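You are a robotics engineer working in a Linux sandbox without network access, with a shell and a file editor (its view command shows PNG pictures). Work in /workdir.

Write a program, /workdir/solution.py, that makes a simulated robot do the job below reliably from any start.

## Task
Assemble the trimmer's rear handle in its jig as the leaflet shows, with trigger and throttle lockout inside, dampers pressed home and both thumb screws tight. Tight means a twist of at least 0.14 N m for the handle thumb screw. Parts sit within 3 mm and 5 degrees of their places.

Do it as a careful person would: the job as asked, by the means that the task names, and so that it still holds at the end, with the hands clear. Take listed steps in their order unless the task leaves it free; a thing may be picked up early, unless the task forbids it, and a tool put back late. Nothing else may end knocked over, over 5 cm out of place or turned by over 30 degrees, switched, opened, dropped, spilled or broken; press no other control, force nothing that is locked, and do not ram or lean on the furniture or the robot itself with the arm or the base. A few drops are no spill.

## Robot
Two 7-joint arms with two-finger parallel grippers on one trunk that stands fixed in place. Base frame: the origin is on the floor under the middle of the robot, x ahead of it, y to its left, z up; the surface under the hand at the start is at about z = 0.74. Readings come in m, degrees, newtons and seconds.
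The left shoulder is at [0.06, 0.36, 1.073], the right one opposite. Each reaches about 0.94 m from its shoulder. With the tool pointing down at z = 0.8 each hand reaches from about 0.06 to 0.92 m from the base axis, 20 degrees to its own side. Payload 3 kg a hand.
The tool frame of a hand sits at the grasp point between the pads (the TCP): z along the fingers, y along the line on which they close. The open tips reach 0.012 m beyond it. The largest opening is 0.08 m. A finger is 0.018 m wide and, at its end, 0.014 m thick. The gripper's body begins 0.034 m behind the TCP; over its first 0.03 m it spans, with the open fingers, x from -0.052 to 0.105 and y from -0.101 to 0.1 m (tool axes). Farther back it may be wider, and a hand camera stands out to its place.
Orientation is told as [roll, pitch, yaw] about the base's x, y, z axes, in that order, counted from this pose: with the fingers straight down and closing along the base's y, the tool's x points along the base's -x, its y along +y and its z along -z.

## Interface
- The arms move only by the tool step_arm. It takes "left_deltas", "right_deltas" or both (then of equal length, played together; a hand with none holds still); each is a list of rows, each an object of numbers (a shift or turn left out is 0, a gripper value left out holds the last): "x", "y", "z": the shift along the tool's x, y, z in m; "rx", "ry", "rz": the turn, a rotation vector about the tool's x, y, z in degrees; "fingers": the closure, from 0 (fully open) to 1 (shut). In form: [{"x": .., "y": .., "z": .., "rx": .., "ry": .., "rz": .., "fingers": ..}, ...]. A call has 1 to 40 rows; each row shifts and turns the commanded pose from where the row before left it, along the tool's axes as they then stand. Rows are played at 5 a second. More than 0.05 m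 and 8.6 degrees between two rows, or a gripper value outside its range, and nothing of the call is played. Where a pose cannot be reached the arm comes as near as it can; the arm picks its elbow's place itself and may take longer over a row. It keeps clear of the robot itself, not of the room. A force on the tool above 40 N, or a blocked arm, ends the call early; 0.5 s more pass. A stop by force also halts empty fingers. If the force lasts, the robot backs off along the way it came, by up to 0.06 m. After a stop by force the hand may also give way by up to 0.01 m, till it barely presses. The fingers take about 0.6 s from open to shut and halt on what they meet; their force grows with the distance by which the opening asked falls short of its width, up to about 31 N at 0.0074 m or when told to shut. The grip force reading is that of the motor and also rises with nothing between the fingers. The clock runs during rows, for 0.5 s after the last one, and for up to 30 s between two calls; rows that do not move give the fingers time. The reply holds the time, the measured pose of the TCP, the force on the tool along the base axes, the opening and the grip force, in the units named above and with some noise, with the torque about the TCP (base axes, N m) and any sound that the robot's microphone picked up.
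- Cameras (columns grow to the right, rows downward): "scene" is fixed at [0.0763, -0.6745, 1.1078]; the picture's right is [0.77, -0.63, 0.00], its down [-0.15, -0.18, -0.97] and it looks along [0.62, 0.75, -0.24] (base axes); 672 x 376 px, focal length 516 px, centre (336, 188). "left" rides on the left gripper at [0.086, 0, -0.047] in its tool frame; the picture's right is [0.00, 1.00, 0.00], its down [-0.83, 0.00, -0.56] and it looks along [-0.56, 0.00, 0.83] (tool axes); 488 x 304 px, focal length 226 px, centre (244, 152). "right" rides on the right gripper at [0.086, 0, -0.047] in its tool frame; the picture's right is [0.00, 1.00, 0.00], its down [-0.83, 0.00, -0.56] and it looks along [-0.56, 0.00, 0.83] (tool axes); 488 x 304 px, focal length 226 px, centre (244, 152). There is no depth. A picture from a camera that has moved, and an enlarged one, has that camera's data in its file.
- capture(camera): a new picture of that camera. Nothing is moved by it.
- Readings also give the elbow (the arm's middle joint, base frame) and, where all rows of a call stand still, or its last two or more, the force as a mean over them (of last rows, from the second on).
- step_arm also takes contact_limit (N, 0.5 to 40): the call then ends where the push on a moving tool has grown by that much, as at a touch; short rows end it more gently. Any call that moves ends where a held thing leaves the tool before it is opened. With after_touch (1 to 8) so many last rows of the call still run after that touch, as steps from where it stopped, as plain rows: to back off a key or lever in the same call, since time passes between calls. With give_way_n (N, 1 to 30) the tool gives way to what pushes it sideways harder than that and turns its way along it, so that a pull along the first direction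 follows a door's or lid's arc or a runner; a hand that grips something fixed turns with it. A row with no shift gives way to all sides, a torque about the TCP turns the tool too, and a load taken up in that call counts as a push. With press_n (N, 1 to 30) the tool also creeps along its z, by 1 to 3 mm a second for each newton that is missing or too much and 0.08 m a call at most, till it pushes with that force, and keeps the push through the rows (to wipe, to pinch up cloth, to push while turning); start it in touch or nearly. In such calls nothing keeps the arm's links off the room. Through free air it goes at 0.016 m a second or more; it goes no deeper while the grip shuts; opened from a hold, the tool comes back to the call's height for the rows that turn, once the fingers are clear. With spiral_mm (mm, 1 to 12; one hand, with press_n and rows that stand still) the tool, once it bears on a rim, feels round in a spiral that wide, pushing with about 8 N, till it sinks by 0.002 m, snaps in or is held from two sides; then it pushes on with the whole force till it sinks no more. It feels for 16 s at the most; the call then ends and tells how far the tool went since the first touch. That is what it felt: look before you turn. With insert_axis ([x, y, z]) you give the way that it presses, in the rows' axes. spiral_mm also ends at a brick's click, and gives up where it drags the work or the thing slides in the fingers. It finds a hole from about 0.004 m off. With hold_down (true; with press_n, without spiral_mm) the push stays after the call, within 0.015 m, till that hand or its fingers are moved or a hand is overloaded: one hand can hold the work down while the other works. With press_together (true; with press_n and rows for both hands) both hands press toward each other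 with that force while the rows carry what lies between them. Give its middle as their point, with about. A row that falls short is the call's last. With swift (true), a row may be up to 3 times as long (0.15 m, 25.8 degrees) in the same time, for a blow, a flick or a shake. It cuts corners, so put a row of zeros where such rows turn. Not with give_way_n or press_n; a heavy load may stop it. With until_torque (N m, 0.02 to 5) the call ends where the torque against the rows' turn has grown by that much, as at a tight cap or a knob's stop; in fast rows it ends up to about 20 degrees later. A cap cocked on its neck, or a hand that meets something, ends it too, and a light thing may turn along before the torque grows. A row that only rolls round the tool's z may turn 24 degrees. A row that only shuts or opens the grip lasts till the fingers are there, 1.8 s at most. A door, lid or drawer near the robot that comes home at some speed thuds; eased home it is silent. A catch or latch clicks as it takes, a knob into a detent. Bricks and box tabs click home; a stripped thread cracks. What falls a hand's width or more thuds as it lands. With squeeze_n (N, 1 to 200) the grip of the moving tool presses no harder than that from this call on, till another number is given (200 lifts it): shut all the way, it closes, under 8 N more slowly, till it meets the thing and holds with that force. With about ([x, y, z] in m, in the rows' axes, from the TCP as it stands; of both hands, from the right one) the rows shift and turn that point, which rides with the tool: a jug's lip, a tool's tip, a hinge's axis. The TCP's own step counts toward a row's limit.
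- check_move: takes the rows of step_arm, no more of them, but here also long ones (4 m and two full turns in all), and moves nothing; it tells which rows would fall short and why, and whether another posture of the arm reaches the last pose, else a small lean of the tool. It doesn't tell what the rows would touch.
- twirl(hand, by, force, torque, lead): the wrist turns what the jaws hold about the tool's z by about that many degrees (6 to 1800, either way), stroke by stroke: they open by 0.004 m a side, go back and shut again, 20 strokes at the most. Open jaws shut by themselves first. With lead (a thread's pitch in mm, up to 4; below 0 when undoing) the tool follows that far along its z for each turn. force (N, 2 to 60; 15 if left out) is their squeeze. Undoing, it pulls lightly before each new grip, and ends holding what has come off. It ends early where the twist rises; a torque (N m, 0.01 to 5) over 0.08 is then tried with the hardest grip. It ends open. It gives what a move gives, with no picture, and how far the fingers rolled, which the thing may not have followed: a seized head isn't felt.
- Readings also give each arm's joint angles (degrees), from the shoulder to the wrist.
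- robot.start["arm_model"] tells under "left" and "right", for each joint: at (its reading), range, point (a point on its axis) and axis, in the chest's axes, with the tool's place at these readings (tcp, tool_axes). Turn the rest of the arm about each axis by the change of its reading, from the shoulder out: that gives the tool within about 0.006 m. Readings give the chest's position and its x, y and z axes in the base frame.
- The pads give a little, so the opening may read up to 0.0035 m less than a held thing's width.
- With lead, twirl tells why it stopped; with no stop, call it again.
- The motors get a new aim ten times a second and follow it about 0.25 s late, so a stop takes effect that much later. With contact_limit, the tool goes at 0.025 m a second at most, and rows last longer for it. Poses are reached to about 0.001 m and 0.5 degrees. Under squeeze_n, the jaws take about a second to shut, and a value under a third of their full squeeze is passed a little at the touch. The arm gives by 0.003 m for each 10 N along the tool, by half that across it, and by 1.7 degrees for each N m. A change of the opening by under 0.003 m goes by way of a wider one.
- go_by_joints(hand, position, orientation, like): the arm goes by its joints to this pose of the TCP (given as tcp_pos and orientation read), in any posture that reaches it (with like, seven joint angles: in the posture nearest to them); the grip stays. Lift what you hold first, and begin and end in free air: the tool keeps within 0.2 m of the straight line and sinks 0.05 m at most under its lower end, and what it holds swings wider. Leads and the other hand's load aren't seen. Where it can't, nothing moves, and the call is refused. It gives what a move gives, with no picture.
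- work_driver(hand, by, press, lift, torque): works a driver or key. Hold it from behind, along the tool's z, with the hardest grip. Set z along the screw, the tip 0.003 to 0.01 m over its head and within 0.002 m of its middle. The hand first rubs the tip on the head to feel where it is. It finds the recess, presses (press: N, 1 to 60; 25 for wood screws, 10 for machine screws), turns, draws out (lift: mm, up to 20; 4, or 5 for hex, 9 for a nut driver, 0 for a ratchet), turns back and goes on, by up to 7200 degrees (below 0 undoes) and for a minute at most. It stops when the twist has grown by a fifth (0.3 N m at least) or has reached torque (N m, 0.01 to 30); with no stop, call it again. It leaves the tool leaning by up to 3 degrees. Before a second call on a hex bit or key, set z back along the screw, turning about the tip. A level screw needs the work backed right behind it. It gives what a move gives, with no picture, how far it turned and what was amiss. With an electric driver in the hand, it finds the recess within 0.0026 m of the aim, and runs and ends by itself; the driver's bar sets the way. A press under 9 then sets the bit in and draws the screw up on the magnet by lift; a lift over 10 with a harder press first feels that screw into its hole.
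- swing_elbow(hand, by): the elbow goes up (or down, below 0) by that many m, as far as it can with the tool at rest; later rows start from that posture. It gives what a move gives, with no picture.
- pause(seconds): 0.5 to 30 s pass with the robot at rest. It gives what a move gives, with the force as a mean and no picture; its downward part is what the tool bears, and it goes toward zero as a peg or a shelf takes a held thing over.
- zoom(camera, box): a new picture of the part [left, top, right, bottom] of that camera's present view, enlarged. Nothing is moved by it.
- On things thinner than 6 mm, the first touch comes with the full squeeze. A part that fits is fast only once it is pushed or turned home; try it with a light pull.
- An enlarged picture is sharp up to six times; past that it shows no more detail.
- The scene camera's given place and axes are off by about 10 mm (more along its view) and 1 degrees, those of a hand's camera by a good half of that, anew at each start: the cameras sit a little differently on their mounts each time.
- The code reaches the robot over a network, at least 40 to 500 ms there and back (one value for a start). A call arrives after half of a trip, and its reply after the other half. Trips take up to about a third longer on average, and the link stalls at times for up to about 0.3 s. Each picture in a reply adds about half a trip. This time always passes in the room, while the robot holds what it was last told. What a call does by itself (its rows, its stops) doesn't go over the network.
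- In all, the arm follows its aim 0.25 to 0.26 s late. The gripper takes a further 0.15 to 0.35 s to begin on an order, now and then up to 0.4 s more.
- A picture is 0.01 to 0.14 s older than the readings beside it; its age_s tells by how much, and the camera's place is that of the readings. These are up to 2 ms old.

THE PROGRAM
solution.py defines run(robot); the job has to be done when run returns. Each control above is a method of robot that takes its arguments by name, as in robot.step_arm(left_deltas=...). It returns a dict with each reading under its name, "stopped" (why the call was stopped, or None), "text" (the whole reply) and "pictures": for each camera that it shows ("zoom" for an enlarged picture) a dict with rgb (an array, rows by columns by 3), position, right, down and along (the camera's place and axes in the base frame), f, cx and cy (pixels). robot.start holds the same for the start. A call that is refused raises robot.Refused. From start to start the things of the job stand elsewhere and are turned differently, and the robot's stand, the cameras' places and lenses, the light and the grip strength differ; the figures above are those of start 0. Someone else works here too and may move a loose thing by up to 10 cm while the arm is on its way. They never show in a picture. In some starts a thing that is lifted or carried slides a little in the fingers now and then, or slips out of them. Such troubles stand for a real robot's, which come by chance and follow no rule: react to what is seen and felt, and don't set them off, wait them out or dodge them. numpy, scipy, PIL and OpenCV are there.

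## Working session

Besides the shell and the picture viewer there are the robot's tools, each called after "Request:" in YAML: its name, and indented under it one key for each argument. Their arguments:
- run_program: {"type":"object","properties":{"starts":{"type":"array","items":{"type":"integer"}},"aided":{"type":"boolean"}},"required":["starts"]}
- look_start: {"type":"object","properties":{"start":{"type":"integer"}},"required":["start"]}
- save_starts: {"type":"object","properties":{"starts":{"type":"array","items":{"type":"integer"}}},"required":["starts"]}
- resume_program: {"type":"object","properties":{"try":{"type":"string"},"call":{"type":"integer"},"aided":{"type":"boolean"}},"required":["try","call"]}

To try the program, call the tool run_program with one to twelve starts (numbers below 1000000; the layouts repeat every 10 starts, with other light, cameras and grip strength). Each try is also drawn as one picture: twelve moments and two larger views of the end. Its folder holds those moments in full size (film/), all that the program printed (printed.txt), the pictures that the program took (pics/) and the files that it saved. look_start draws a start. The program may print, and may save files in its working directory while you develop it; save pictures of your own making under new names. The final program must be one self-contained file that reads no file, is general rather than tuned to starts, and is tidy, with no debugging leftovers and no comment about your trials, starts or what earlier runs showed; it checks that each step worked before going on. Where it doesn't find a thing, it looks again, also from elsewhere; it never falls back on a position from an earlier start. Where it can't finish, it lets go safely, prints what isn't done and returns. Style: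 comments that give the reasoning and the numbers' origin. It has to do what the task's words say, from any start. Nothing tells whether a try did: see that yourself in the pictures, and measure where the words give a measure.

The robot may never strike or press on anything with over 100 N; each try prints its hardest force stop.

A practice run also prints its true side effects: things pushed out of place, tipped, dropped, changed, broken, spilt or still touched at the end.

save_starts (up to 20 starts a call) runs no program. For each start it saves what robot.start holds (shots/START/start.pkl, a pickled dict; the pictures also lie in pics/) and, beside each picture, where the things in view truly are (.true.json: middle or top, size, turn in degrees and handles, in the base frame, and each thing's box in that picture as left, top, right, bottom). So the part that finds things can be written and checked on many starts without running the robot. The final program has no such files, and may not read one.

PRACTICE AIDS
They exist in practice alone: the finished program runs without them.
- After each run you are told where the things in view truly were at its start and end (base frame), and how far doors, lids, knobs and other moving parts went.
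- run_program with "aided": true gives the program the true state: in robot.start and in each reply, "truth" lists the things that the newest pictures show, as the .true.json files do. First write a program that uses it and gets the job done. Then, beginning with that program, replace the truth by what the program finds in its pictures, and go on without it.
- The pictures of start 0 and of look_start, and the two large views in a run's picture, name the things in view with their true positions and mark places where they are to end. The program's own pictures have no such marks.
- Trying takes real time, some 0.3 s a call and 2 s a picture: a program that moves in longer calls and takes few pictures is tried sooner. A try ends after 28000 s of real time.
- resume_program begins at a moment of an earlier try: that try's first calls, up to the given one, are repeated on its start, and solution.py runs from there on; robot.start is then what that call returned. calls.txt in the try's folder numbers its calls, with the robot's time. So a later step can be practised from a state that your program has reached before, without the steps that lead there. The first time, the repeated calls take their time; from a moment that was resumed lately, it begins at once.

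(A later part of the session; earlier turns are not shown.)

```bash
cd /workdir; cat src/g_job.py
```

```text
# ---------------------------------------------------------------- the job

HOVER = 60.0  # from this far over a grip the camera sees the part clear of the open fingers
TRIES = 20  # transfers for one step


class Hold:
    """A part in the fingers: its pose in the tool's frame, and a picture of it there."""

    def __init__(self, arm, part, width, pose, view, upright):
        self.arm, self.part, self.width, self.pose, self.view = arm, part, width, pose, view
        self.origin, self.upright = view.tool @ pose, upright

    def tool_for(self, goal):
        return goal @ inv(self.pose)

    def check(self):
        """Looks whether the part has slid in the fingers, and if so where to. Returns whether it has."""
        kind, view = self.part.kind, View(self.arm, self.view.boxes)
        shift, same, best = slide(kind, self.view, view, self.pose)
        pose, share = refine(kind, [view], view.tool @ self.pose, 4, (2, 0.5, 2, 2, 6, 2), view.tool)
        note('  hold', shift, same, best, 'fit', as_six(inv(view.tool) @ pose @ inv(self.pose)), share, self.arm.opening)
        if same > 0.2 and (np.linalg.norm(shift) < 0.4 or best - same < 0.08):
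            return False
        note('  SLID')
        if share < 0.25 or kind is SPRING:
            self.upright = False
            raise Trouble(f"the {kind.name} isn't seen as it was in the fingers")
        self.pose, self.view = inv(view.tool) @ pose, view
        return True


class Job:
    def __init__(self, robot):
        self.link = Link(robot)
        self.arms = [Arm(self.link, "right"), Arm(self.link, "left")]
        self.bench, self.hold = Bench(self.arms), None
        self.shaken = False  # whether something has fallen since the parts in the jig were last checked

    # -------- choosing how to move a part

    def habits(self, part, tools):
        """Further costs of tool poses at the part. A grip that has failed counts as bad, and of equal ones
        that which a hand is already over comes first."""
        costs = np.array([np.abs(arm.twist(tools) - arm.twist(arm.pose)) / 400
                          + 0.6 * (np.linalg.norm(tools[:, :3] - raised(arm.pose, -HOVER)[:3], axis=(1, 2)) > 20)
                          for arm in self.arms])
        for failed in part.failed:
            costs += 6 * (np.linalg.norm((tools - part.pose @ failed)[:, :3] * (20, 20, 20, 1), axis=(1, 2)) < 10)
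        return costs

    def plan(self, part, seat):
        """The part's next transfer, and whether it ends at the seat."""
        heights = self.bench.heights(part)
        # At the seat the fingers stay over the lower shell's wall.
        walled = Heights(heights.grid).stamp(LOWER_SHELL.solid, self.bench.jig)
        for planner in [self.plan_upright] * part.upright + [self.plan_toppled]:
            transfer, direct = planner(part, seat, heights, walled)
            if np.isfinite(transfer.cost):
                note('plan', part.kind.name, transfer.arm.side, 'direct' if direct else f'via {transfer.goal[:2, 3].round()} lean {lean_of(transfer.goal):.0f}', 'cost', transfer.cost, 'pitch', pitch_of(part.pose @ transfer.grip), pitch_of(transfer.goal @ (transfer.grip if transfer.held is None else inv(transfer.held))), 'yaw', yaw_of(transfer.grip), 'grip', transfer.grip[:3, 3], transfer.width)
                return transfer, direct
        raise Trouble(f"there is no way to take the {part.kind.name}")

    def plan_upright(self, part, seat, heights, walled):
        """Straight to the seat where one grip serves at both ends, else to a free spot from which one does."""
        kind, arms, grips = part.kind, self.arms, upright_grips(part.kind)
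        taking = grips.costs_at(part.pose, heights, arms) + self.habits(part, part.pose @ grips.tools)
        seating = grips.costs_at(seat, walled, arms, 0.5)
        best, direct = best_transfer(grips, arms, taking, seat, seating, kind.any_yaw), True
        detour = 5.0 if kind is not SCREW else 15.0  # a screw stands badly on its tip
        if best.cost > detour + 3:
            for rest in self.bench.rests(part, heights)[::12 if kind.any_yaw else 1]:
                there = grips.costs_at(rest, heights, arms)
                away = best_transfer(grips, arms, taking, rest, there, kind.any_yaw)
                cost = detour + away.cost + best_transfer(grips, arms, there, seat, seating, kind.any_yaw).cost
                if cost < best.cost - 0.2:
                    best, direct = away._replace(cost=cost), False
        return best, direct

    def plan_toppled(self, part, seat, heights, walled):
        """A part that lies or leans is taken with the tool tipped one way, and left on the bare table with
        it tipped the other way. A screw that lies on its tip and its rim goes straight to its hole."""
        kind, best = part.kind, Transfer(np.inf, *[None] * 4)
        grips = toppled_grips(kind, part.pose)
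        if not grips:
            return best, False
        picks, helds, widths, costs = grips
        taking = grip_costs(picks, widths, heights, self.arms) + self.habits(part, picks) + costs

        def cheapest(costs, goals_for, room, least):
            found = best
            for arm, own in zip(self.arms, costs):
                for k in own.argsort()[:40]:
                    if own[k] < found.cost:
                        goals = goals_for(k)
                        total = own[k] + grip_costs(goals @ inv(helds[k]), np.full(len(goals), widths[k]), room, [arm], least)[0]
                        total += np.arange(len(goals)) / 100  # the better spots come first
                        if total.min() < found.cost - 0.2:
                            found = Transfer(total.min(), arm, inv(part.pose) @ picks[k], widths[k], goals[total.argmin()], helds[k])
            return found

        if kind is SCREW and lean_of(part.pose) < 80 and abs(part.pose[2, 3] - heights.at(part.pose[:3, 3])) < 4:
            seats = np.array([seat @ frame(yaw=yaw) for yaw in range(0, 360, 15)])
            tilt = np.degrees(np.arccos(-helds[:, 2, 2].clip(-1, 1)))  # the tool's lean at the seat
            transfer = cheapest(taking + np.where(tilt < 50, tilt / 20, np.inf), lambda _: seats, walled, 1)
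            if np.isfinite(transfer.cost):
                return transfer, True
        leaving, tools = righting(kind, picks, helds)
        spots = self.bench.rests(part, heights)

        def goals_for(k):
            tipped = tools[k] @ helds[k]
            return np.array(spots) @ frame(*kind.solid.middle[:2] - carry(tipped, kind.solid.middle)[:2]) @ tipped

        return cheapest(taking + leaving, goals_for, heights, PLAYS[0]) if spots else best, False

    # -------- taking a part

    @staticmethod
    def confirm(part, pose, fits):
        if not fits:
            part.lost, part.done = True, False
            raise Trouble(f"the {part.kind.name} isn't where it was")
        part.pose = pose

    def measure(self, part, views, reach, least):
        """Fits an upright part's place and yaw to close views. The spring is seen better from above."""
        if part.kind is not SPRING:
            pose, share = refine(part.kind, views, part.pose, reach, (5, 5, 0.2, 0.01, 0.01, 0.01 if part.kind.round else 10),
                                 heights=self.bench.heights(part))
            note('  measured', part.kind.name, len(views), as_six(pose), 'change', pose[:3, 3] - part.pose[:3, 3], share)
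            self.confirm(part, pose, share > least)

    def measure_spring(self, part):
        """Looks straight down the spring's bore, from two sides, to see which way its legs point."""
        arm = self.bench.arms_by_distance(part.middle)[0]
        views = self.bench.look_round(arm, carry(part.pose, (0, 0, SPRING_TOP)), 8, ((150, 34), (90, 34)))
        pose, contrast = spring_from_above(views, part.pose)
        note('  spring', as_six(pose), contrast)
        self.confirm(part, pose, contrast > 0.3)

    def approach(self, part, seat):
        """Goes over the part and looks, until the plan holds for where the part really is. One that has
        toppled has only just been looked at from all sides."""
        if part.kind is SPRING and part.upright:
            self.measure_spring(part)
        view = None
        for _ in range(6):
            transfer, direct = self.plan(part, seat)
            arm, over = transfer.arm, raised(part.pose @ transfer.grip, HOVER)
            shift, angle = arm.miss(over)
            if view and view.arm is arm and np.linalg.norm(shift) < 15 and angle < 15:
                return transfer, direct, view
            self.bench.use(arm)
            arm.travel(over, opening=80)
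            if transfer.held is not None:
                return transfer, direct, None
            view = arm.look(part.points, 12)
            self.measure(part, [view], 6, 0.35)
        raise Trouble(f"the {part.kind.name} can't be approached")

    def take(self, part, transfer, view):
        """Grips the part, and sees how it sits in the fingers."""
        arm, kind, upright = transfer.arm, part.kind, transfer.held is None
        pick = part.pose @ transfer.grip
        part.failed.append(transfer.grip)
        above = raised(pick, max(part.points[:, 2].max() + 19 - pick[2, 3], 5))
        arm.move(above, opening=self.bench.heights(part).widest(pick, transfer.width))
        arm.align(above, 1.0, (0, 0, 12), 4)
        part.lost = not upright  # if this fails, it may well have been nudged
        if arm.lower(pick, 4) and arm.miss(pick)[0][2] < -1.5:
            raise Trouble(f"the fingers met something over the {kind.name}")
        if upright:
            self.measure(part, [view, arm.look(part.points)], 2, 0.1)
        arm.align(part.pose @ transfer.grip, 0.8, (0, 0, 12), 4)
        arm.set_opening(0)
        arm.play([{"z": 0.0}])
        note('  shut', arm.opening, arm.read('grasp_force'), arm.read('ft_force'))
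        if not (-4.5 < arm.opening - transfer.width < 3 if upright else arm.opening > 0.4 * transfer.width):
            part.lost = True
            raise Trouble(f"the fingers closed to {arm.opening:.0f} mm on the {kind.name}")
        view, held = arm.look(part.points), transfer.held
        if upright and kind is SPRING:  # the fingers have only centred it
            held = inv(view.tool) @ part.pose
            held[1, 3] = 0
        elif upright:
            pose, share = refine(kind, [view], part.pose, 3, (1, 2, 0.1, 0.5, 0.5, 0.01 if kind.round else 4), heights=self.bench.heights(part))
            note('  in hand', as_six(inv(transfer.grip @ inv(view.tool) @ pose)), share)
            held = inv(view.tool) @ pose
        arm.held_width, part.seat, part.done, part.lost = arm.opening, None, False, False
        if upright:  # else the grip has only worked once the part stands
            part.failed = []
        self.hold = Hold(arm, part, transfer.width, held, view, upright)

    # -------- leaving a part

    def bring(self, goal, height):
        """Lifts the held part clear and carries it to that height over the goal."""
        hold = self.hold
        hold.arm.move(raised(hold.arm.pose, 24), step=6)
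        hold.arm.travel(raised(hold.tool_for(goal), height + 15), carry(hold.pose, hold.part.kind.points))

    def release(self, arm, opening):
        """Takes the push off (the arm gives 0.3 mm for each newton), opens a little and rises."""
        push = arm.read("ft_force")[2]
        if push > 3:
            arm.play(arm.rows([raised(arm.pose, 0.3 * (push - 1))]))
        arm.held_width = self.hold = None
        arm.set_opening(max(opening, arm.opening + 3.4))  # a change under 3 mm would go by way of a wider one
        across = arm.pose[:3, 1]
        arm.move(frame(*20 * ((0, 0, 1) - across[2] * across)) @ arm.pose, step=10)  # along the pads, if they slant
        arm.move(raised(arm.pose, HOVER - 20), opening=80)

    def let_go(self, goal):
        arm, part = self.hold.arm, self.hold.part
        part.pose, part.upright = goal, lean_of(goal) < 1
        self.release(arm, self.bench.heights(part).widest(arm.pose, self.hold.width))

    def set_down(self, rest):
        """Leaves the held part on the table, by touch. Unless it was taken upright, it is left from
        higher up, and it has yet to be seen how it then lies."""
        hold, arm = self.hold, self.hold.arm
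        self.bring(rest, 15)
        if hold.upright:
            hold.check()
        goal, (over, under) = hold.tool_for(rest), (8, 6) if hold.upright else (20, 1.5)
        arm.move(raised(goal, over))
        arm.align(raised(goal, over), 1.5, tries=3)
        arm.lower(raised(goal, -under), 3)
        self.let_go(rest)
        hold.part.lost = not hold.upright

    def insert(self, seat):
        """Lowers the held part onto its pin or into its pocket, feeling for it if it doesn't go in."""
        hold, arm, kind = self.hold, self.hold.arm, self.hold.part.kind

        def gap():
            return -arm.miss(hold.tool_for(seat))[0][2]

        self.bring(seat, kind.entry + 3)
        hold.check()
        self.link.heard = ""
        for spiral in (3, 4, 6):
            for _ in range(3):
                over = raised(hold.tool_for(seat), kind.entry + 3)
                arm.move(over)
                arm.align(over, 0.45, hold.pose[:3, 3], 8)
                if not hold.check():
                    break
            note('  aligned', carry(over, hold.pose[:3, 3]) - carry(arm.pose, hold.pose[:3, 3]), arm.miss(over)[1])
            arm.lower(raised(hold.tool_for(seat), -2), 5)
            if kind is DAMPER and 1.5 < gap() < kind.entry - 4:  # on its pin, and not yet over the catch
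                arm.press(12)
            if gap() > 2:
                arm.press(12, spiral_mm=spiral)
            note('  gap', gap(), arm.miss(hold.tool_for(seat))[0])
            if gap() < 3 or "snap" in self.link.heard:
                self.let_go(seat)
                return
            arm.move(raised(arm.pose, kind.entry + 3 - gap()), step=6)
        raise Trouble(f"the {kind.name} doesn't go in")

    def sits(self, part, views):
        """Whether the part is seen in its seat, well within the 3 mm and 5 degrees allowed. Views from
        above tell place and yaw; one aslant also tells the height."""
        kind, seat = part.kind, self.bench.jig @ part.seat
        if kind is SPRING:
            self.measure_spring(part)
        else:
            spread = (3, 3, 3 if len(views) > 1 else 0.01, 0.01, 0.01, 0.01 if kind.round else 6)
            pose, share = refine(kind, views, eased(part.pose, kind.solid.middle, 180), 4, spread,
                                 heights=self.bench.heights(part))
            note('  share', share)
            self.confirm(part, pose, share > 0.35)
        shift = part.middle - carry(seat, kind.solid.middle)
        angle = 0 if kind.any_yaw else wrap(yaw_of(part.pose) - yaw_of(seat))
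        note('  sits', kind.name, shift, angle, 'time', self.link.reply['time_s'])
        return np.linalg.norm(shift[:2]) < 2.5 and shift[2] < 3.5 and abs(angle) < 3.5

    def grip_in_place(self, part):
        """The arm and the upright tool pose for the highest grip on a part in the jig."""
        grips = upright_grips(part.kind)
        costs = grips.costs_at(part.pose, self.bench.heights(part), self.arms, 0.5)
        costs[:, (np.abs(grips.tools[:, 2, 0]) > 0.01) | (grips.tools[:, 2, 3] < part.kind.tips[-1] + 11)] = np.inf
        a, g = np.unravel_index(costs.argmin(), costs.shape)
        self.bench.use(self.arms[a])
        return self.arms[a], part.pose @ grips.tools[g]

    def feel_top(self, part, force=4):
        """Presses on the part with the shut fingertips; returns how much lower than thought it is."""
        arm, touch = self.grip_in_place(part)
        touch[2, 3] = part.points[:, 2].max() + 12
        return arm.feel(touch, force)

    def tighten(self, screw):
        """Turns the screw in until the twist has risen. 0.2 N m leaves room over the 0.14 asked for the
        wrist's noise. The thread takes six turns of 1 mm, so the knob must then be felt that much lower."""
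        arm, pick = self.grip_in_place(screw)
        arm.travel(raised(pick, 20), opening=32)
        arm.align(raised(pick, 20), 0.5)
        arm.lower(pick, 4)
        for _ in range(6):
            reply = self.link.call("twirl", hand=arm.side, by=1800, force=15, torque=0.2, lead=1.0)
            note('  twirl', arm.miss(pick)[0], reply['stopped'], reply.get('fingers rolled'), reply.get('heard'), arm.opening)
            if reply["stopped"]:
                break
        self.release(arm, 32)
        return "torque asked" in (reply["stopped"] or "") and 3.5 < self.feel_top(screw) < 9

    # -------- the steps

    def inspect(self, arm, views=(), first=None):
        """Looks down on the open jig, and takes up again the step of any part that has left its seat."""
        above = self.bench.look_at_jig(arm)
        self.shaken = False
        for part in self.bench.known:
            if part.seat is not None:
                part.done = self.sits(part, [*views, above] if part is first else [above])

    def finish(self, arm, part, seat, views):
        """For a part at its seat: what is left of its step, and whether the step has worked."""
        part.seat = seat
        if part.kind is SCREW:
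            return self.tighten(part)
        if part.kind is UPPER_SHELL:
            return self.sits(part, views + self.bench.look_round(arm, part.middle, part.kind.solid.radius, [(165, 34)]))
        self.inspect(arm, views, part)
        if part.done and part.kind is DAMPER and "snap" not in self.link.heard:
            part.pose, part.done = self.bench.jig @ seat, False
            return self.feel_top(part, 25) > -1 or "snap" in self.link.heard
        return part.done

    def attempt(self, kind, seat):
        """One transfer toward that step. A part that is astray comes before another of its kind."""
        bench, place = self.bench, self.bench.jig @ seat
        part = min((part for part in bench.parts if part.kind is kind and not part.done), key=lambda part: (
            not part.lost, part.upright and part.pose[2, 3] < bench.table + 1, np.linalg.norm(part.middle - place[:3, 3])))
        arm = bench.arms_by_distance(place[:3, 3])[0]
        if part.lost:
            part.seat = None
            bench.search(part)
            for other, own in STEPS:  # it may have fallen right into a seat
                shift = carry(inv(bench.jig @ own), part.pose[:3, 3])
                if other is kind and part.upright and np.linalg.norm(shift) < 4:
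                    self.link.heard = ""
                    part.done = self.finish(arm, part, own, bench.look_round(arm, part.middle, kind.solid.radius, [(140, 0)]))
                    return
        if kind is UPPER_SHELL and self.shaken and part.pose[2, 3] < bench.table + 1:
            self.inspect(arm)
            return
        transfer, direct, view = self.approach(part, place)
        self.take(part, transfer, view)
        if direct:
            self.insert(transfer.goal)
            part.done = self.finish(transfer.arm, part, seat, [transfer.arm.look(part.points)])
        else:
            self.set_down(transfer.goal)

    def recover(self):
        """After trouble: puts what is still held back where it came from, and lifts the hands clear."""
        hold = self.hold
        if hold and hold.arm.held_width:
            self.set_down(hold.origin)
        elif hold:  # the arm stops some 50 mm beyond the place where a part slipped out
            pose = hold.arm.pose @ hold.pose
            back = hold.origin[:2, 3] - pose[:2, 3]
            hold.part.pose, hold.part.lost = frame(*back * 50 / max(50, np.linalg.norm(back))) @ pose, True
            self.hold, self.shaken = None, True
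        for arm in self.arms:
            if arm.pose[2, 3] < CRUISE - 5:
                if arm.read("grasp_force") > 5:
                    arm.set_opening(arm.opening + 7)
                arm.move(raised(arm.pose, CRUISE - arm.pose[2, 3]), step=15)

    def open_steps(self):
        return [k for k, (_, seat) in enumerate(STEPS) if not any(part.done and part.seat is seat for part in self.bench.parts)]

    def assemble(self):
        """Works at the first step that is open, until none is."""
        tries = collections.Counter()
        while self.open_steps():
            step = self.open_steps()[0] if self.bench.others is not None else "survey"
            if tries[step] == (4 if step == "survey" else TRIES):
                raise Missing(f"{tries[step]} tries have failed")
            tries[step] += 1
            try:
                self.recover()
                if step == "survey":
                    self.bench.survey(25 * (tries[step] - 1))
                else:
                    self.attempt(*STEPS[step])
            except Trouble as trouble:
                print(f"Trying again: {trouble}.")
                note('TROUBLE', trouble)

    def retire(self):
        """Leaves nothing in the fingers, and both hands clear of the work."""
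        for action in [self.recover] * 2 + [self.lay_down] + [arm.park for arm in self.arms]:
            try:
                action()
            except Trouble as trouble:
                print(f"While clearing away: {trouble}.")

    def lay_down(self):
        """The last resort for a part that is still held: down until it touches, and let go there."""
        if self.hold:
            arm = self.hold.arm
            arm.lower(raised(arm.pose, TABLE - arm.pose[2, 3]), 3)
            self.release(arm, self.hold.width + 8)


def run(robot):
    job = Job(robot)
    try:
        job.assemble()
        print("The handle is assembled and both thumb screws are tight.")
    except Missing as reason:
        print(f"Stopped: {reason}. Not done: {', '.join(STEPS[k][0].name for k in job.open_steps())}.")
    finally:
        job.retire()
```

```bash
cd /workdir; cat src/d_arm.py src/e_plan.py
```

```text
# ---------------------------------------------------------------- moving

FINGERS_DOWN = np.diag([-1.0, 1.0, -1.0, 1.0])
TABLE = 740.0
CRUISE = TABLE + 100  # the TCP's least height on the way: what it holds then clears the bench's tallest things


def note(*things):
    print(*things)


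class Trouble(Exception):
    """A step did not go as planned; the job decides whether to try it again."""


class Missing(Exception):
    """The job can't be finished."""


def hand(x, y, z, yaw=0.0, pitch=0.0):
    """A tool pose. A positive pitch raises the camera's side and points the fingers that way."""
    return frame(x, y, z, yaw, pitch) @ FINGERS_DOWN


def pitch_of(tool):
    return math.degrees(math.atan2(tool[2, 0], -tool[2, 2]))


class Link:
    """The robot and its latest reply."""

    def __init__(self, robot):
        self.robot, self.reply, self.heard = robot, robot.start, ""

    def call(self, control, **arguments):
        try:
            reply = getattr(self.robot, control)(**arguments)
        except self.robot.Refused as refusal:
            raise Trouble(f"{control} was refused: {refusal}") from refusal
        self.heard += str(reply.get("heard") or "")
        if "time_s" in reply:  # a picture comes without readings
            self.reply = reply
        return reply


class Arm:
    def __init__(self, link, side):
        self.link, self.side = link, side
        self.sign = 1 if side == "left" else -1
        self.shoulder = np.array([60.0, 360.0 * self.sign, 1073.0])
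        self.mount = np.eye(4)  # the true camera in the frame of the told one
        self.offset = np.zeros(3)  # the told camera places are shifted so far against the tool's readings
        self.calibrated, self.table_colour = False, None
        self.held_width = None  # the opening's reading while a part is held
        self.cramped = False  # whether a move has fallen short since the posture was last set
        self.room = Heights(leaflet_from(915))  # until the bench is mapped: the nearest that the leaflet may stand

    def read(self, name):
        return self.link.reply[f"{self.side}_{name}"]

    @property
    def pose(self):
        pose = frame(*(1000 * np.array(self.read("tcp_pos"))))
        pose[:3, :3] = Rotation.from_euler("xyz", self.read("orientation"), degrees=True).as_matrix()
        return pose @ FINGERS_DOWN

    @property
    def opening(self):
        return 1000 * self.read("opening")

    def stretch(self, tools):
        """The wrist's distance from the shoulder, 719 mm at the most by the arm's model: the wrist lies
        207 mm behind the TCP and 88 mm off the tool's axis."""
        axis = tools[..., :3, 2]
        flange = tools[..., :3, 3] - 207 * axis - self.shoulder
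        along = (flange * axis).sum(-1)
        return np.hypot(np.linalg.norm(flange - along[..., None] * axis, axis=-1) - 88, along)

    def twist(self, tools):
        """The last joint's turn from the middle of its range, which ends 164 degrees either way."""
        bearing = np.arctan2(tools[..., 1, 3] - self.shoulder[1], tools[..., 0, 3] - self.shoulder[0])
        return wrap(np.degrees(np.arctan2(-tools[..., 0, 1], tools[..., 1, 1]) - bearing) + 45 * self.sign)

    def reaches(self, tools):
        return (self.stretch(tools) < 713) & (np.abs(self.twist(tools)) < 152)

    def rows(self, poses, step=45.0):
        """Rows that lead in straight lines from the present pose through these."""
        rows, now = [], self.pose
        for pose in poses:
            change = as_six(inv(now) @ pose)
            count = int(max(np.linalg.norm(change[:3]) / step, np.linalg.norm(change[3:]) / 8)) + 1
            for k in range(count):
                shift = nudge(change * k / count)[:3, :3].T @ change[:3] / count / 1000
                rows.append(dict(zip(("x", "y", "z", "rx", "ry", "rz"), map(float, [*shift, *change[3:] / count]))))
            now = pose
        return rows

    def play(self, rows, **options):
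        """Plays the rows; returns why they stopped early, or None."""
        for start in range(0, len(rows), 40):
            reply = self.link.call("step_arm", **{f"{self.side}_deltas": rows[start:start + 40]}, **options)
            if self.held_width and self.opening < min(self.held_width / 2, 6):
                self.held_width = None
                raise Trouble("the part has slipped out of the fingers")
            if reply["stopped"]:
                return reply["stopped"]
        return None

    def miss(self, pose):
        """How far the tool is from the pose: the shift along the base's axes, and the angle."""
        return pose[:3, 3] - self.pose[:3, 3], np.linalg.norm(as_six(inv(self.pose) @ pose)[3:])

    def move(self, *poses, opening=None, step=45.0):
        """Moves through free air."""
        for _ in range(3):
            rows = self.rows(poses, step) + [{"z": 0.0}]
            if opening is not None:
                rows[0]["fingers"] = 1 - opening / 80
            stopped = self.play(rows)
            if stopped:
                raise Trouble(f"the {self.side} arm {stopped}")
            shift, angle = self.miss(poses[-1])
            if np.linalg.norm(shift) < 2.5 and angle < 1.5:
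                return
            if np.linalg.norm(shift) > 25 or angle > 15:
                break
            poses = poses[-1:]
        self.cramped = True
        raise Trouble(f"the {self.side} arm fell {np.linalg.norm(shift):.0f} mm and {angle:.0f} degrees short")

    def lower(self, goal, limit):
        """Straight down to the goal in short rows; returns whether a touch of that force ended it."""
        stopped = self.play(self.rows([goal], 2.0) + [{"z": 0.0}], contact_limit=limit)
        note('    lower', self.miss(goal)[0], self.read('ft_force'), stopped and stopped[:40], self.link.reply.get('heard'))
        return bool(stopped)

    def press(self, force, **options):
        """Bears straight down with that force."""
        self.play([{"z": 0.0}] * 10, press_n=force, insert_axis=[float(v) for v in -self.pose[2, :3]], **options)
        note('    pressed', force, options, self.read('ft_force'), self.link.reply.get('heard'), (self.link.reply['stopped'] or '')[28:130])

    def feel(self, touch, force=4):
        """Sets the shut fingertips down where a surface is expected; returns how much lower it is."""
        self.travel(raised(touch, 12), opening=0)
        if not self.lower(raised(touch, -10), 2):
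            sunk = np.inf
        else:
            self.press(force)  # after a stop the hand backs off a little, so only now do the tips rest on it
            sunk = self.miss(touch)[0][2]
        self.move(raised(touch, 30))
        note('  felt', sunk)
        return sunk

    def align(self, pose, within, point=(0, 0, 0), tries=12):
        """Brings a point of the tool over its place. The joints stick and slip by about a millimetre,
        but the readings are ten times finer, so part of the miss is made up until it is small."""
        for _ in range(tries):
            shift, angle = self.miss(pose)
            if np.linalg.norm((carry(pose, point) - carry(self.pose, point))[:2]) < within \
                    and abs(shift[2]) < 1 and angle < 0.7:
                return
            self.play(self.rows([self.pose @ nudge(0.6 * as_six(inv(self.pose) @ pose))]))

    def route(self, goal, load=None):
        """Poses up, across and down to the goal. The turn goes the way the last joint allows, and the
        way is drawn in where it would leave the reach or swing the load (points in the tool's frame)
        out toward the leaflet."""
        start = self.pose
        height = max(start[2, 3], goal[2, 3], CRUISE)
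        bearings = [math.degrees(math.atan2(*(pose[:2, 3] - self.shoulder[:2])[::-1])) for pose in (start, goal)]
        turn = self.twist(goal) - self.twist(start) + bearings[1] - bearings[0]
        lean = pitch_of(goal) - pitch_of(start)
        distance = np.linalg.norm(goal[:2, 3] - start[:2, 3])
        if distance < 15 and abs(turn) < 10 and abs(lean) < 5:
            return [goal]
        poses = [raised(start, min(CRUISE, height) - start[2, 3])] if start[2, 3] < CRUISE - 5 else []
        low, high = max(start[2, 3], CRUISE), max(goal[2, 3], CRUISE)
        count = int(max(distance / 42, math.hypot(turn, lean) / 7.5)) + 1
        for share in np.arange(1, count + 1) / count:
            x, y = start[:2, 3] + share * (goal[:2, 3] - start[:2, 3])
            pose = hand(x, y, low + share * (high - low), yaw_of(start) + share * turn, pitch_of(start) + share * lean)
            if load is not None:
                limit = max(carry(start, load)[:, 0].max(), carry(goal, load)[:, 0].max())
                pose[0, 3] -= max(0.0, carry(pose, load)[:, 0].max() - max(limit, 930))
            while self.stretch(pose) > 714 or pose[0, 3] > 700 and not self.room.clears(pose, 80, 10):
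                pose[:2, 3] += 0.005 * (self.shoulder[:2] - pose[:2, 3])
            poses.append(pose)
        return poses + [goal]

    def travel(self, goal, load=None, opening=None):
        """With a load the arm goes at half its pace."""
        joints = np.abs(self.read("joint angles"))
        if load is None and (self.cramped or joints[2] > 70 or joints[4] > 135):
            self.unwind()
        self.move(*self.route(goal, load), opening=opening, step=45.0 if load is None else 22.5)

    def unwind(self):
        """Near the poses where two joints line up, the arm may wind itself toward their stops. High over
        the bench's front edge it is set back to a plain posture: elbow up, third and fifth joint at zero."""
        note('  unwind', self.side, self.read('joint angles'))
        self.cramped, high = False, raised(self.pose, max(0, 980 - self.pose[2, 3]))
        high[0, 3] = min(high[0, 3], 660)
        self.play(self.rows([raised(self.pose, max(0, CRUISE - self.pose[2, 3])), high]))
        self.link.call("go_by_joints", hand=self.side, position=[0.6, 0.36 * self.sign, 1.0], orientation=[0, 0, 0],
                       like=[0, 10, 0, 120, 0, 50, 0])

    def viewpoint(self, point, turn, pitch, distance):
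        """The reachable pose that looks at the point most nearly as asked. turn counts from the arm's
        bearing toward its own side; at 180 the camera is between the hand and the robot."""
        yaw = math.degrees(math.atan2(point[1] - self.shoulder[1], point[0] - self.shoulder[0])) - self.sign * turn
        options = [(abs(more) / 25 + abs(p - pitch) / 12 + (d - distance) / 60, eye_on(point, yaw + more, p, d))
                   for more in range(-90, 91, 15) for p in range(-20, 56, 6) for d in distance + np.arange(0, 181, 30)]
        for _, pose in sorted(options, key=first):
            if self.reaches(pose) and self.stretch(pose) < 705 and pose[2, 3] > CRUISE and self.room.clears(pose, 80, 15):
                return pose
        raise Trouble(f"the {self.side} camera can't be turned on {np.round(point)}")

    def park(self):
        """Out of the other arm's way and out of the light, but not so near that the upper arm stands upright."""
        goal = hand(520, 620 * self.sign, 950, yaw_of(self.pose))
        goal = hand(*goal[:3, 3], yaw_of(goal) + np.clip(self.twist(goal), -120, 120) - self.twist(goal))
        if np.linalg.norm(self.miss(goal)[0]) > 20:
            self.travel(goal)

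    def set_opening(self, opening, **options):
        self.play([{"fingers": float(np.clip(1 - opening / 80, 0, 1))}], **options)

    def look_wide(self, times=2):
        """The whole picture, enlarged so many times."""
        width, height = 488 // times, 304 // times
        return View(self, [(x, y, x + width, y + height) for y in range(0, 304, height) for x in range(0, 488, width)])

    def look(self, points, margin=6.0):
        """A picture enlarged as far as these points, with a margin in mm, still fit into it."""
        told = self.link.robot.start["pictures"][self.side]
        camera = self.pose @ CAMERA @ self.mount
        seen = carry(inv(camera), points)
        pixels = Lens((304, 488), told["f"], (244, 152)).pixels(seen).clip(0, (488, 304))
        low, high = pixels.min(0), pixels.max(0)
        need = (high - low + 2 * margin * told["f"] / np.median(seen[:, 2])) / (61, 38)
        size = np.clip(np.ceil(need.max()), 1, 8) * np.array([61, 38])
        corner = np.round((low + high - size) / 2).clip(0, (488, 304) - size)
        return View(self, [(*corner, *corner + size)])


def eye_on(point, yaw, pitch, distance):
    """The tool pose whose camera looks straight at the point from that distance."""
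    turned = hand(0, 0, 0, yaw, pitch)
    return frame(*(point - carry(turned @ CAMERA, (0, 0, distance)))) @ turned


# ---------------------------------------------------------------- planning

PLAYS = (4.0, 3.0, 2.0, 1.0)  # room between each open finger and the part: as much of it as there is space for


class Heights:
    """How high things stand over each square millimetre of the bench."""
    CORNER, SHAPE = np.array([400, -750]), (750, 1400)

    def __init__(self, grid=None):
        self.grid = np.zeros(self.SHAPE, np.float32) if grid is None else grid.copy()

    def stamp(self, solid, pose):
        corners = carry(pose, solid.vertices)
        cells = np.round(16 * (corners[:, :2] - self.CORNER)).astype(np.int32)[:, ::-1]
        layer = np.zeros_like(self.grid)
        upward = [solid.faces[k] for k in np.flatnonzero(solid.normals @ pose[2, :3] > 1e-6)]
        for face in sorted(upward, key=lambda face: corners[face, 2].max()):
            cv2.fillPoly(layer, [cells[face]], float(corners[face, 2].max()), shift=4)
        np.maximum(self.grid, layer, out=self.grid)
        return self

    def at(self, points):
        cells = np.round(points[..., :2] - self.CORNER).astype(int).clip(0, np.array(self.SHAPE) - 1)
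        return self.grid[cells[..., 0], cells[..., 1]]

    def in_sight(self, points, eye):
        """Which points the eye sees over everything."""
        way = (eye - points) / (eye[2] - points[:, 2:])
        along = points[:, None] + np.arange(1.5, 30)[:, None] * way[:, None]
        return (along[..., 2] > self.at(along)).all(1)

    def clears(self, tools, opening, margin=0.8):
        """For each tool pose, whether the hand stays over everything."""
        points = underside(opening, margin) @ tools[..., :3, :3].swapaxes(-1, -2) + tools[..., None, :3, 3]
        return (points[..., 2] - self.at(points) > 0.75).all(-1)

    def widest(self, tool, width):
        """The opening that leaves the most play round a part of that width."""
        return next((width + 2 * play for play in PLAYS if self.clears(tool, width + 2 * play)), width + 2 * PLAYS[-1])


def leaflet_from(foot):
    """The heights of a leaflet whose foot is at that x (one, or one for each y); it leans away by 28 degrees."""
    x = Heights.CORNER[0] + np.arange(Heights.SHAPE[0], dtype=np.float32)[:, None]
    return TABLE + np.maximum(1.88 * (x - foot * np.ones(Heights.SHAPE[1], np.float32)), 0)


@functools.cache
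def underside(opening, margin):
    """Points on the hand's lower faces, in the tool's frame, widened by the margin (measured in pictures)."""
    def patch(x0, x1, y0, y1, z, spacing):
        xs, ys = (np.linspace(a - margin, b + margin, int(abs(b - a) / spacing) + 2) for a, b in ((x0, x1), (y0, y1)))
        return np.array([(x, y, z) for x in xs for y in ys])

    inner = opening / 2
    finger = np.vstack([patch(-5.5 + margin, 5.5 - margin, inner, inner + 14, 12, 3),  # its corners are rounded
                        patch(-9, 9, inner, inner + 14, 9.5, 3), patch(-10, 10, inner, inner + 24, -12, 6)])
    return np.vstack([finger, finger * (1, -1, 1), patch(-22, 22, -101, 101, -31, 11), patch(-52, -22, -30, 30, -41, 10),
                      patch(80, 97, -13, 13, -48, 9), patch(110, 110, -13, 13, -66, 9)])


def grip_costs(tools, widths, heights, arms, least=PLAYS[-1]):
    """For each arm, the cost of each tool pose at a part of that width; infinite where it can't be."""
    lean = np.degrees(np.arccos(-tools[:, 2, 2].clip(-1, 1)))
    costs = np.array([np.where(arm.reaches(tools) & (lean < 62), (np.maximum(arm.stretch(tools) - 685, 0) / 14) ** 2
                               + (lean / 21) ** 2 + np.maximum(np.abs(arm.twist(tools)) - 125, 0) / 25, np.inf)
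                      for arm in arms])
    for width in np.unique(widths):
        some = np.flatnonzero((widths == width) & np.isfinite(costs).any(0))
        for play, margin, cost in ((4, 5, 1.5), (4, 0.8, 1.5), (2, 0.8, 3), (2 * least, 0, 4), (least, 0, np.inf)):
            some = some[~heights.clears(tools[some], width + 2 * play, margin)]
            costs[:, some] += cost
    return costs


class Grips:
    """Ways to take a part: tool poses in the part's frame, with widths, styles and costs. Grips of one
    style differ only in the side from which they come."""

    def __init__(self, entries):
        self.tools, self.widths, self.styles, self.costs = map(np.array, zip(*entries))

    def costs_at(self, pose, heights, arms, least=PLAYS[-1]):
        return grip_costs(pose @ self.tools, self.widths, heights, arms, least)


@functools.cache
def upright_grips(kind):
    """Grips from above. The tool may lean about the line on which the fingers close, which adds up to
    80 mm to its reach."""
    entries, stand = [], frame(700, 0, TABLE)
    own = Heights().stamp(kind.solid, stand)
    for style, (pitch, tips) in enumerate(itertools.product(range(-12, 49, 6), kind.tips)):
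        for (x, y, direction, width, cost), flip in itertools.product(kind.grips, (-90, 90)):
            tool = hand(0, 0, 0, direction + flip, pitch)
            lift = tips - carry(tool, underside(0, 0)[underside(0, 0)[:, 2] > 0])[:, 2].min()
            depth = kind.solid.height - lift - carry(tool, (0, 0, 12))[2]  # how much of the pads' length holds
            tool = frame(*((x, y) - carry(tool, (0, 0, 12 - min(depth, 16) / 2))[:2]), lift) @ tool
            if depth > 3.8 and own.clears(stand @ tool, width + 2 * PLAYS[2], 0):
                entries.append((tool, width, style, cost + 0.3 * (pitch < 0) + (6 / depth) ** 2))
    return Grips(entries)


def pinch_lines(kind, pose):
    """The lines across which a part that lies or leans can be pinched: (point, direction, width, cost)."""
    middle = kind.solid.middle[2]
    grips, level = kind.grips, math.degrees(math.atan2(pose[2, 1], pose[2, 0])) + 90  # the direction that lies level
    if kind.round:
        grips = [(0, 0, level, grips[0][3], 0)]
    lines = [((x, y, middle), frame(yaw=direction)[:3, 0], width, min(cost, 3)) for x, y, direction, width, cost in grips]
    if kind is not UPPER_SHELL:  # from its foot to its top
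        lines += [((x, y, middle), (0, 0, 1), 2 * (kind.solid.height - middle), 1) for x, y, *_ in grips[:1 + kind.flat]]
    if kind.flat and abs(pose[2, 2]) < 0.8:  # a lever on its edge: at its peak, and from end to end if that is square enough
        peak = kind.points[np.argmax(kind.points[:, :2] @ pose[2, :2]), :2]
        lines.append(((*peak - 1.5 * pose[2, :2], middle), (0, 0, 1), kind.solid.height, 0))
        across = frame(yaw=level)[:3, 0]
        ends = kind.points[np.argsort(kind.points @ across)[[0, -1]], :2]
        width = (ends[1] - ends[0]) @ across[:2]
        if 0.92 * math.dist(*ends) < width < 70:
            lines.append(((*ends.mean(0), middle), across, width, 2))
    return [(carry(pose, point), pose[:3, :3] @ direction, width, cost) for point, direction, width, cost in lines]


def toppled_grips(kind, pose):
    """Grips on a part that lies or leans: tool poses, the part's poses in the tool's frame, widths, costs.
    The fingers always close level, and so turn a part that lies askew between them until it is square."""
    edges = kind.solid.vertices[kind.solid.edges[:, :2]]
    outline = np.unique(np.linspace(edges[:, 0], edges[:, 1], 9).reshape(-1, 3).round(), axis=0)
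    entries = []
    for point, direction, width, cost in pinch_lines(kind, pose):
        askew, heading = math.degrees(math.asin(np.clip(direction[2], -1, 1))), math.degrees(math.atan2(*direction[1::-1]))
        if abs(askew) > 36:
            continue
        line = frame(*point, heading)
        squared = line @ frame(pitch=askew) @ inv(line) @ pose
        spread = 3 * round(abs(direction[2]) * 6)  # how much wider a part some 18 mm high is while askew
        for side, pitch, depth, aside in itertools.product((-90, 90), range(-42, 61, 6), (-5, -2, 2, 5.5, 8.5, 11, 14), (0, -4, 4)):
            tool = hand(*point, heading + side, pitch) @ frame(aside, 0, -depth)
            held = inv(tool) @ squared
            x, y, z = carry(held, outline).T
            between = (np.abs(x) < 9.5) & (z < 12)
            # Each pad must have 3.5 mm of it; nothing wider may lie between them, and nothing reach the palm.
            touched = y[(np.abs(x) < 7.5) & (z < 8.5 + 3 * kind.round) & (z > -12)]
            if len(touched) and np.ptp(touched) > width - 2.4 and np.abs(y[between]).max() < width / 2 + 1.5 and z.min() > -29:
                entries.append((tool, held, width + spread, cost + (askew / 12) ** 2 + (max(depth, 0) / 6) ** 2 + abs(aside) / 4))
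    return [np.array(column) for column in zip(*entries)]


def righting(kind, picks, helds):
    """For each grip, how best to leave the part on the table: the cost, and the tool's pose over the
    origin. It falls upright by itself from a lean of 18 degrees, since even the spring only topples from
    27 on, and a flat part from 35. Short of that, less lean is still a step forward. A lever on its edge
    may instead be held by its faces and rolled about that edge; it is past its balance at a lean of 58."""
    rolls, pitches = np.array([(0, pitch) for pitch in range(-42, 61, 6)]
                              + [(side * roll, 0) for side in (-1, 1) for roll in range(36, 44, 2) if kind.flat]).T
    tools = np.array([nudge((0, 0, 0, roll, 0, 0)) @ hand(0, 0, 0, 0, pitch) for roll, pitch in zip(rolls, pitches)])
    ups = np.einsum("tj,gjk->gtk", tools[:, 2], helds)  # the vertical in the part's frame, and its origin's height
    lean = np.degrees(np.arccos(ups[..., 2].clip(-1, 1)))
    low = (ups[..., :3] @ kind.points.T).min(2) + ups[..., 3]
    height = np.maximum(-low, 2 - (tools[:, 2, :3] @ underside(32, 0).T).min(1))
    costs = (height + low) + (pitches / 21) ** 2  # each millimetre that it would drop counts
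    if kind.reversible:  # rather the same way up as it seems to have been
        lean, costs = np.minimum(lean, 180 - lean), costs + 4 * (lean > 90)
    if kind is SCREW:  # it is left lying
        lean = np.abs(lean - SCREW_LEAN)
    share = lean / (35 if kind.flat else 18)
    on_edge = (rolls != 0) & (np.abs(picks[:, 2, :1]) < 0.01) & (lean < 56)
    costs += np.where(on_edge, lean / 3, np.where((share < 1.4) & (rolls == 0), 4 * share ** 2, 30 + lean / 3 + np.abs(rolls)))
    return costs.min(1), [raised(tools[t], height[g, t]) for g, t in enumerate(costs.argmin(1))]


Transfer = collections.namedtuple("Transfer", "cost arm grip width goal held", defaults=[None])


def best_transfer(grips, arms, taking, goal, leaving, any_yaw=False):
    """The cheapest arm and grip, given their costs where the part is taken and where it is left."""
    last = np.tile(np.arange(len(grips.costs)), (len(arms), 1))
    if any_yaw:  # the part may be left by any grip of the same style
        for style in np.unique(grips.styles):
            same = np.flatnonzero(grips.styles == style)
            last[:, same] = same[leaving[:, same].argmin(1)][:, None]
    total = taking + np.take_along_axis(leaving, last, 1) + grips.costs
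    a, g = np.unravel_index(total.argmin(), total.shape)
    return Transfer(total[a, g], arms[a], grips.tools[g], grips.widths[g],
                    goal @ grips.tools[last[a, g]] @ inv(grips.tools[g]))
```

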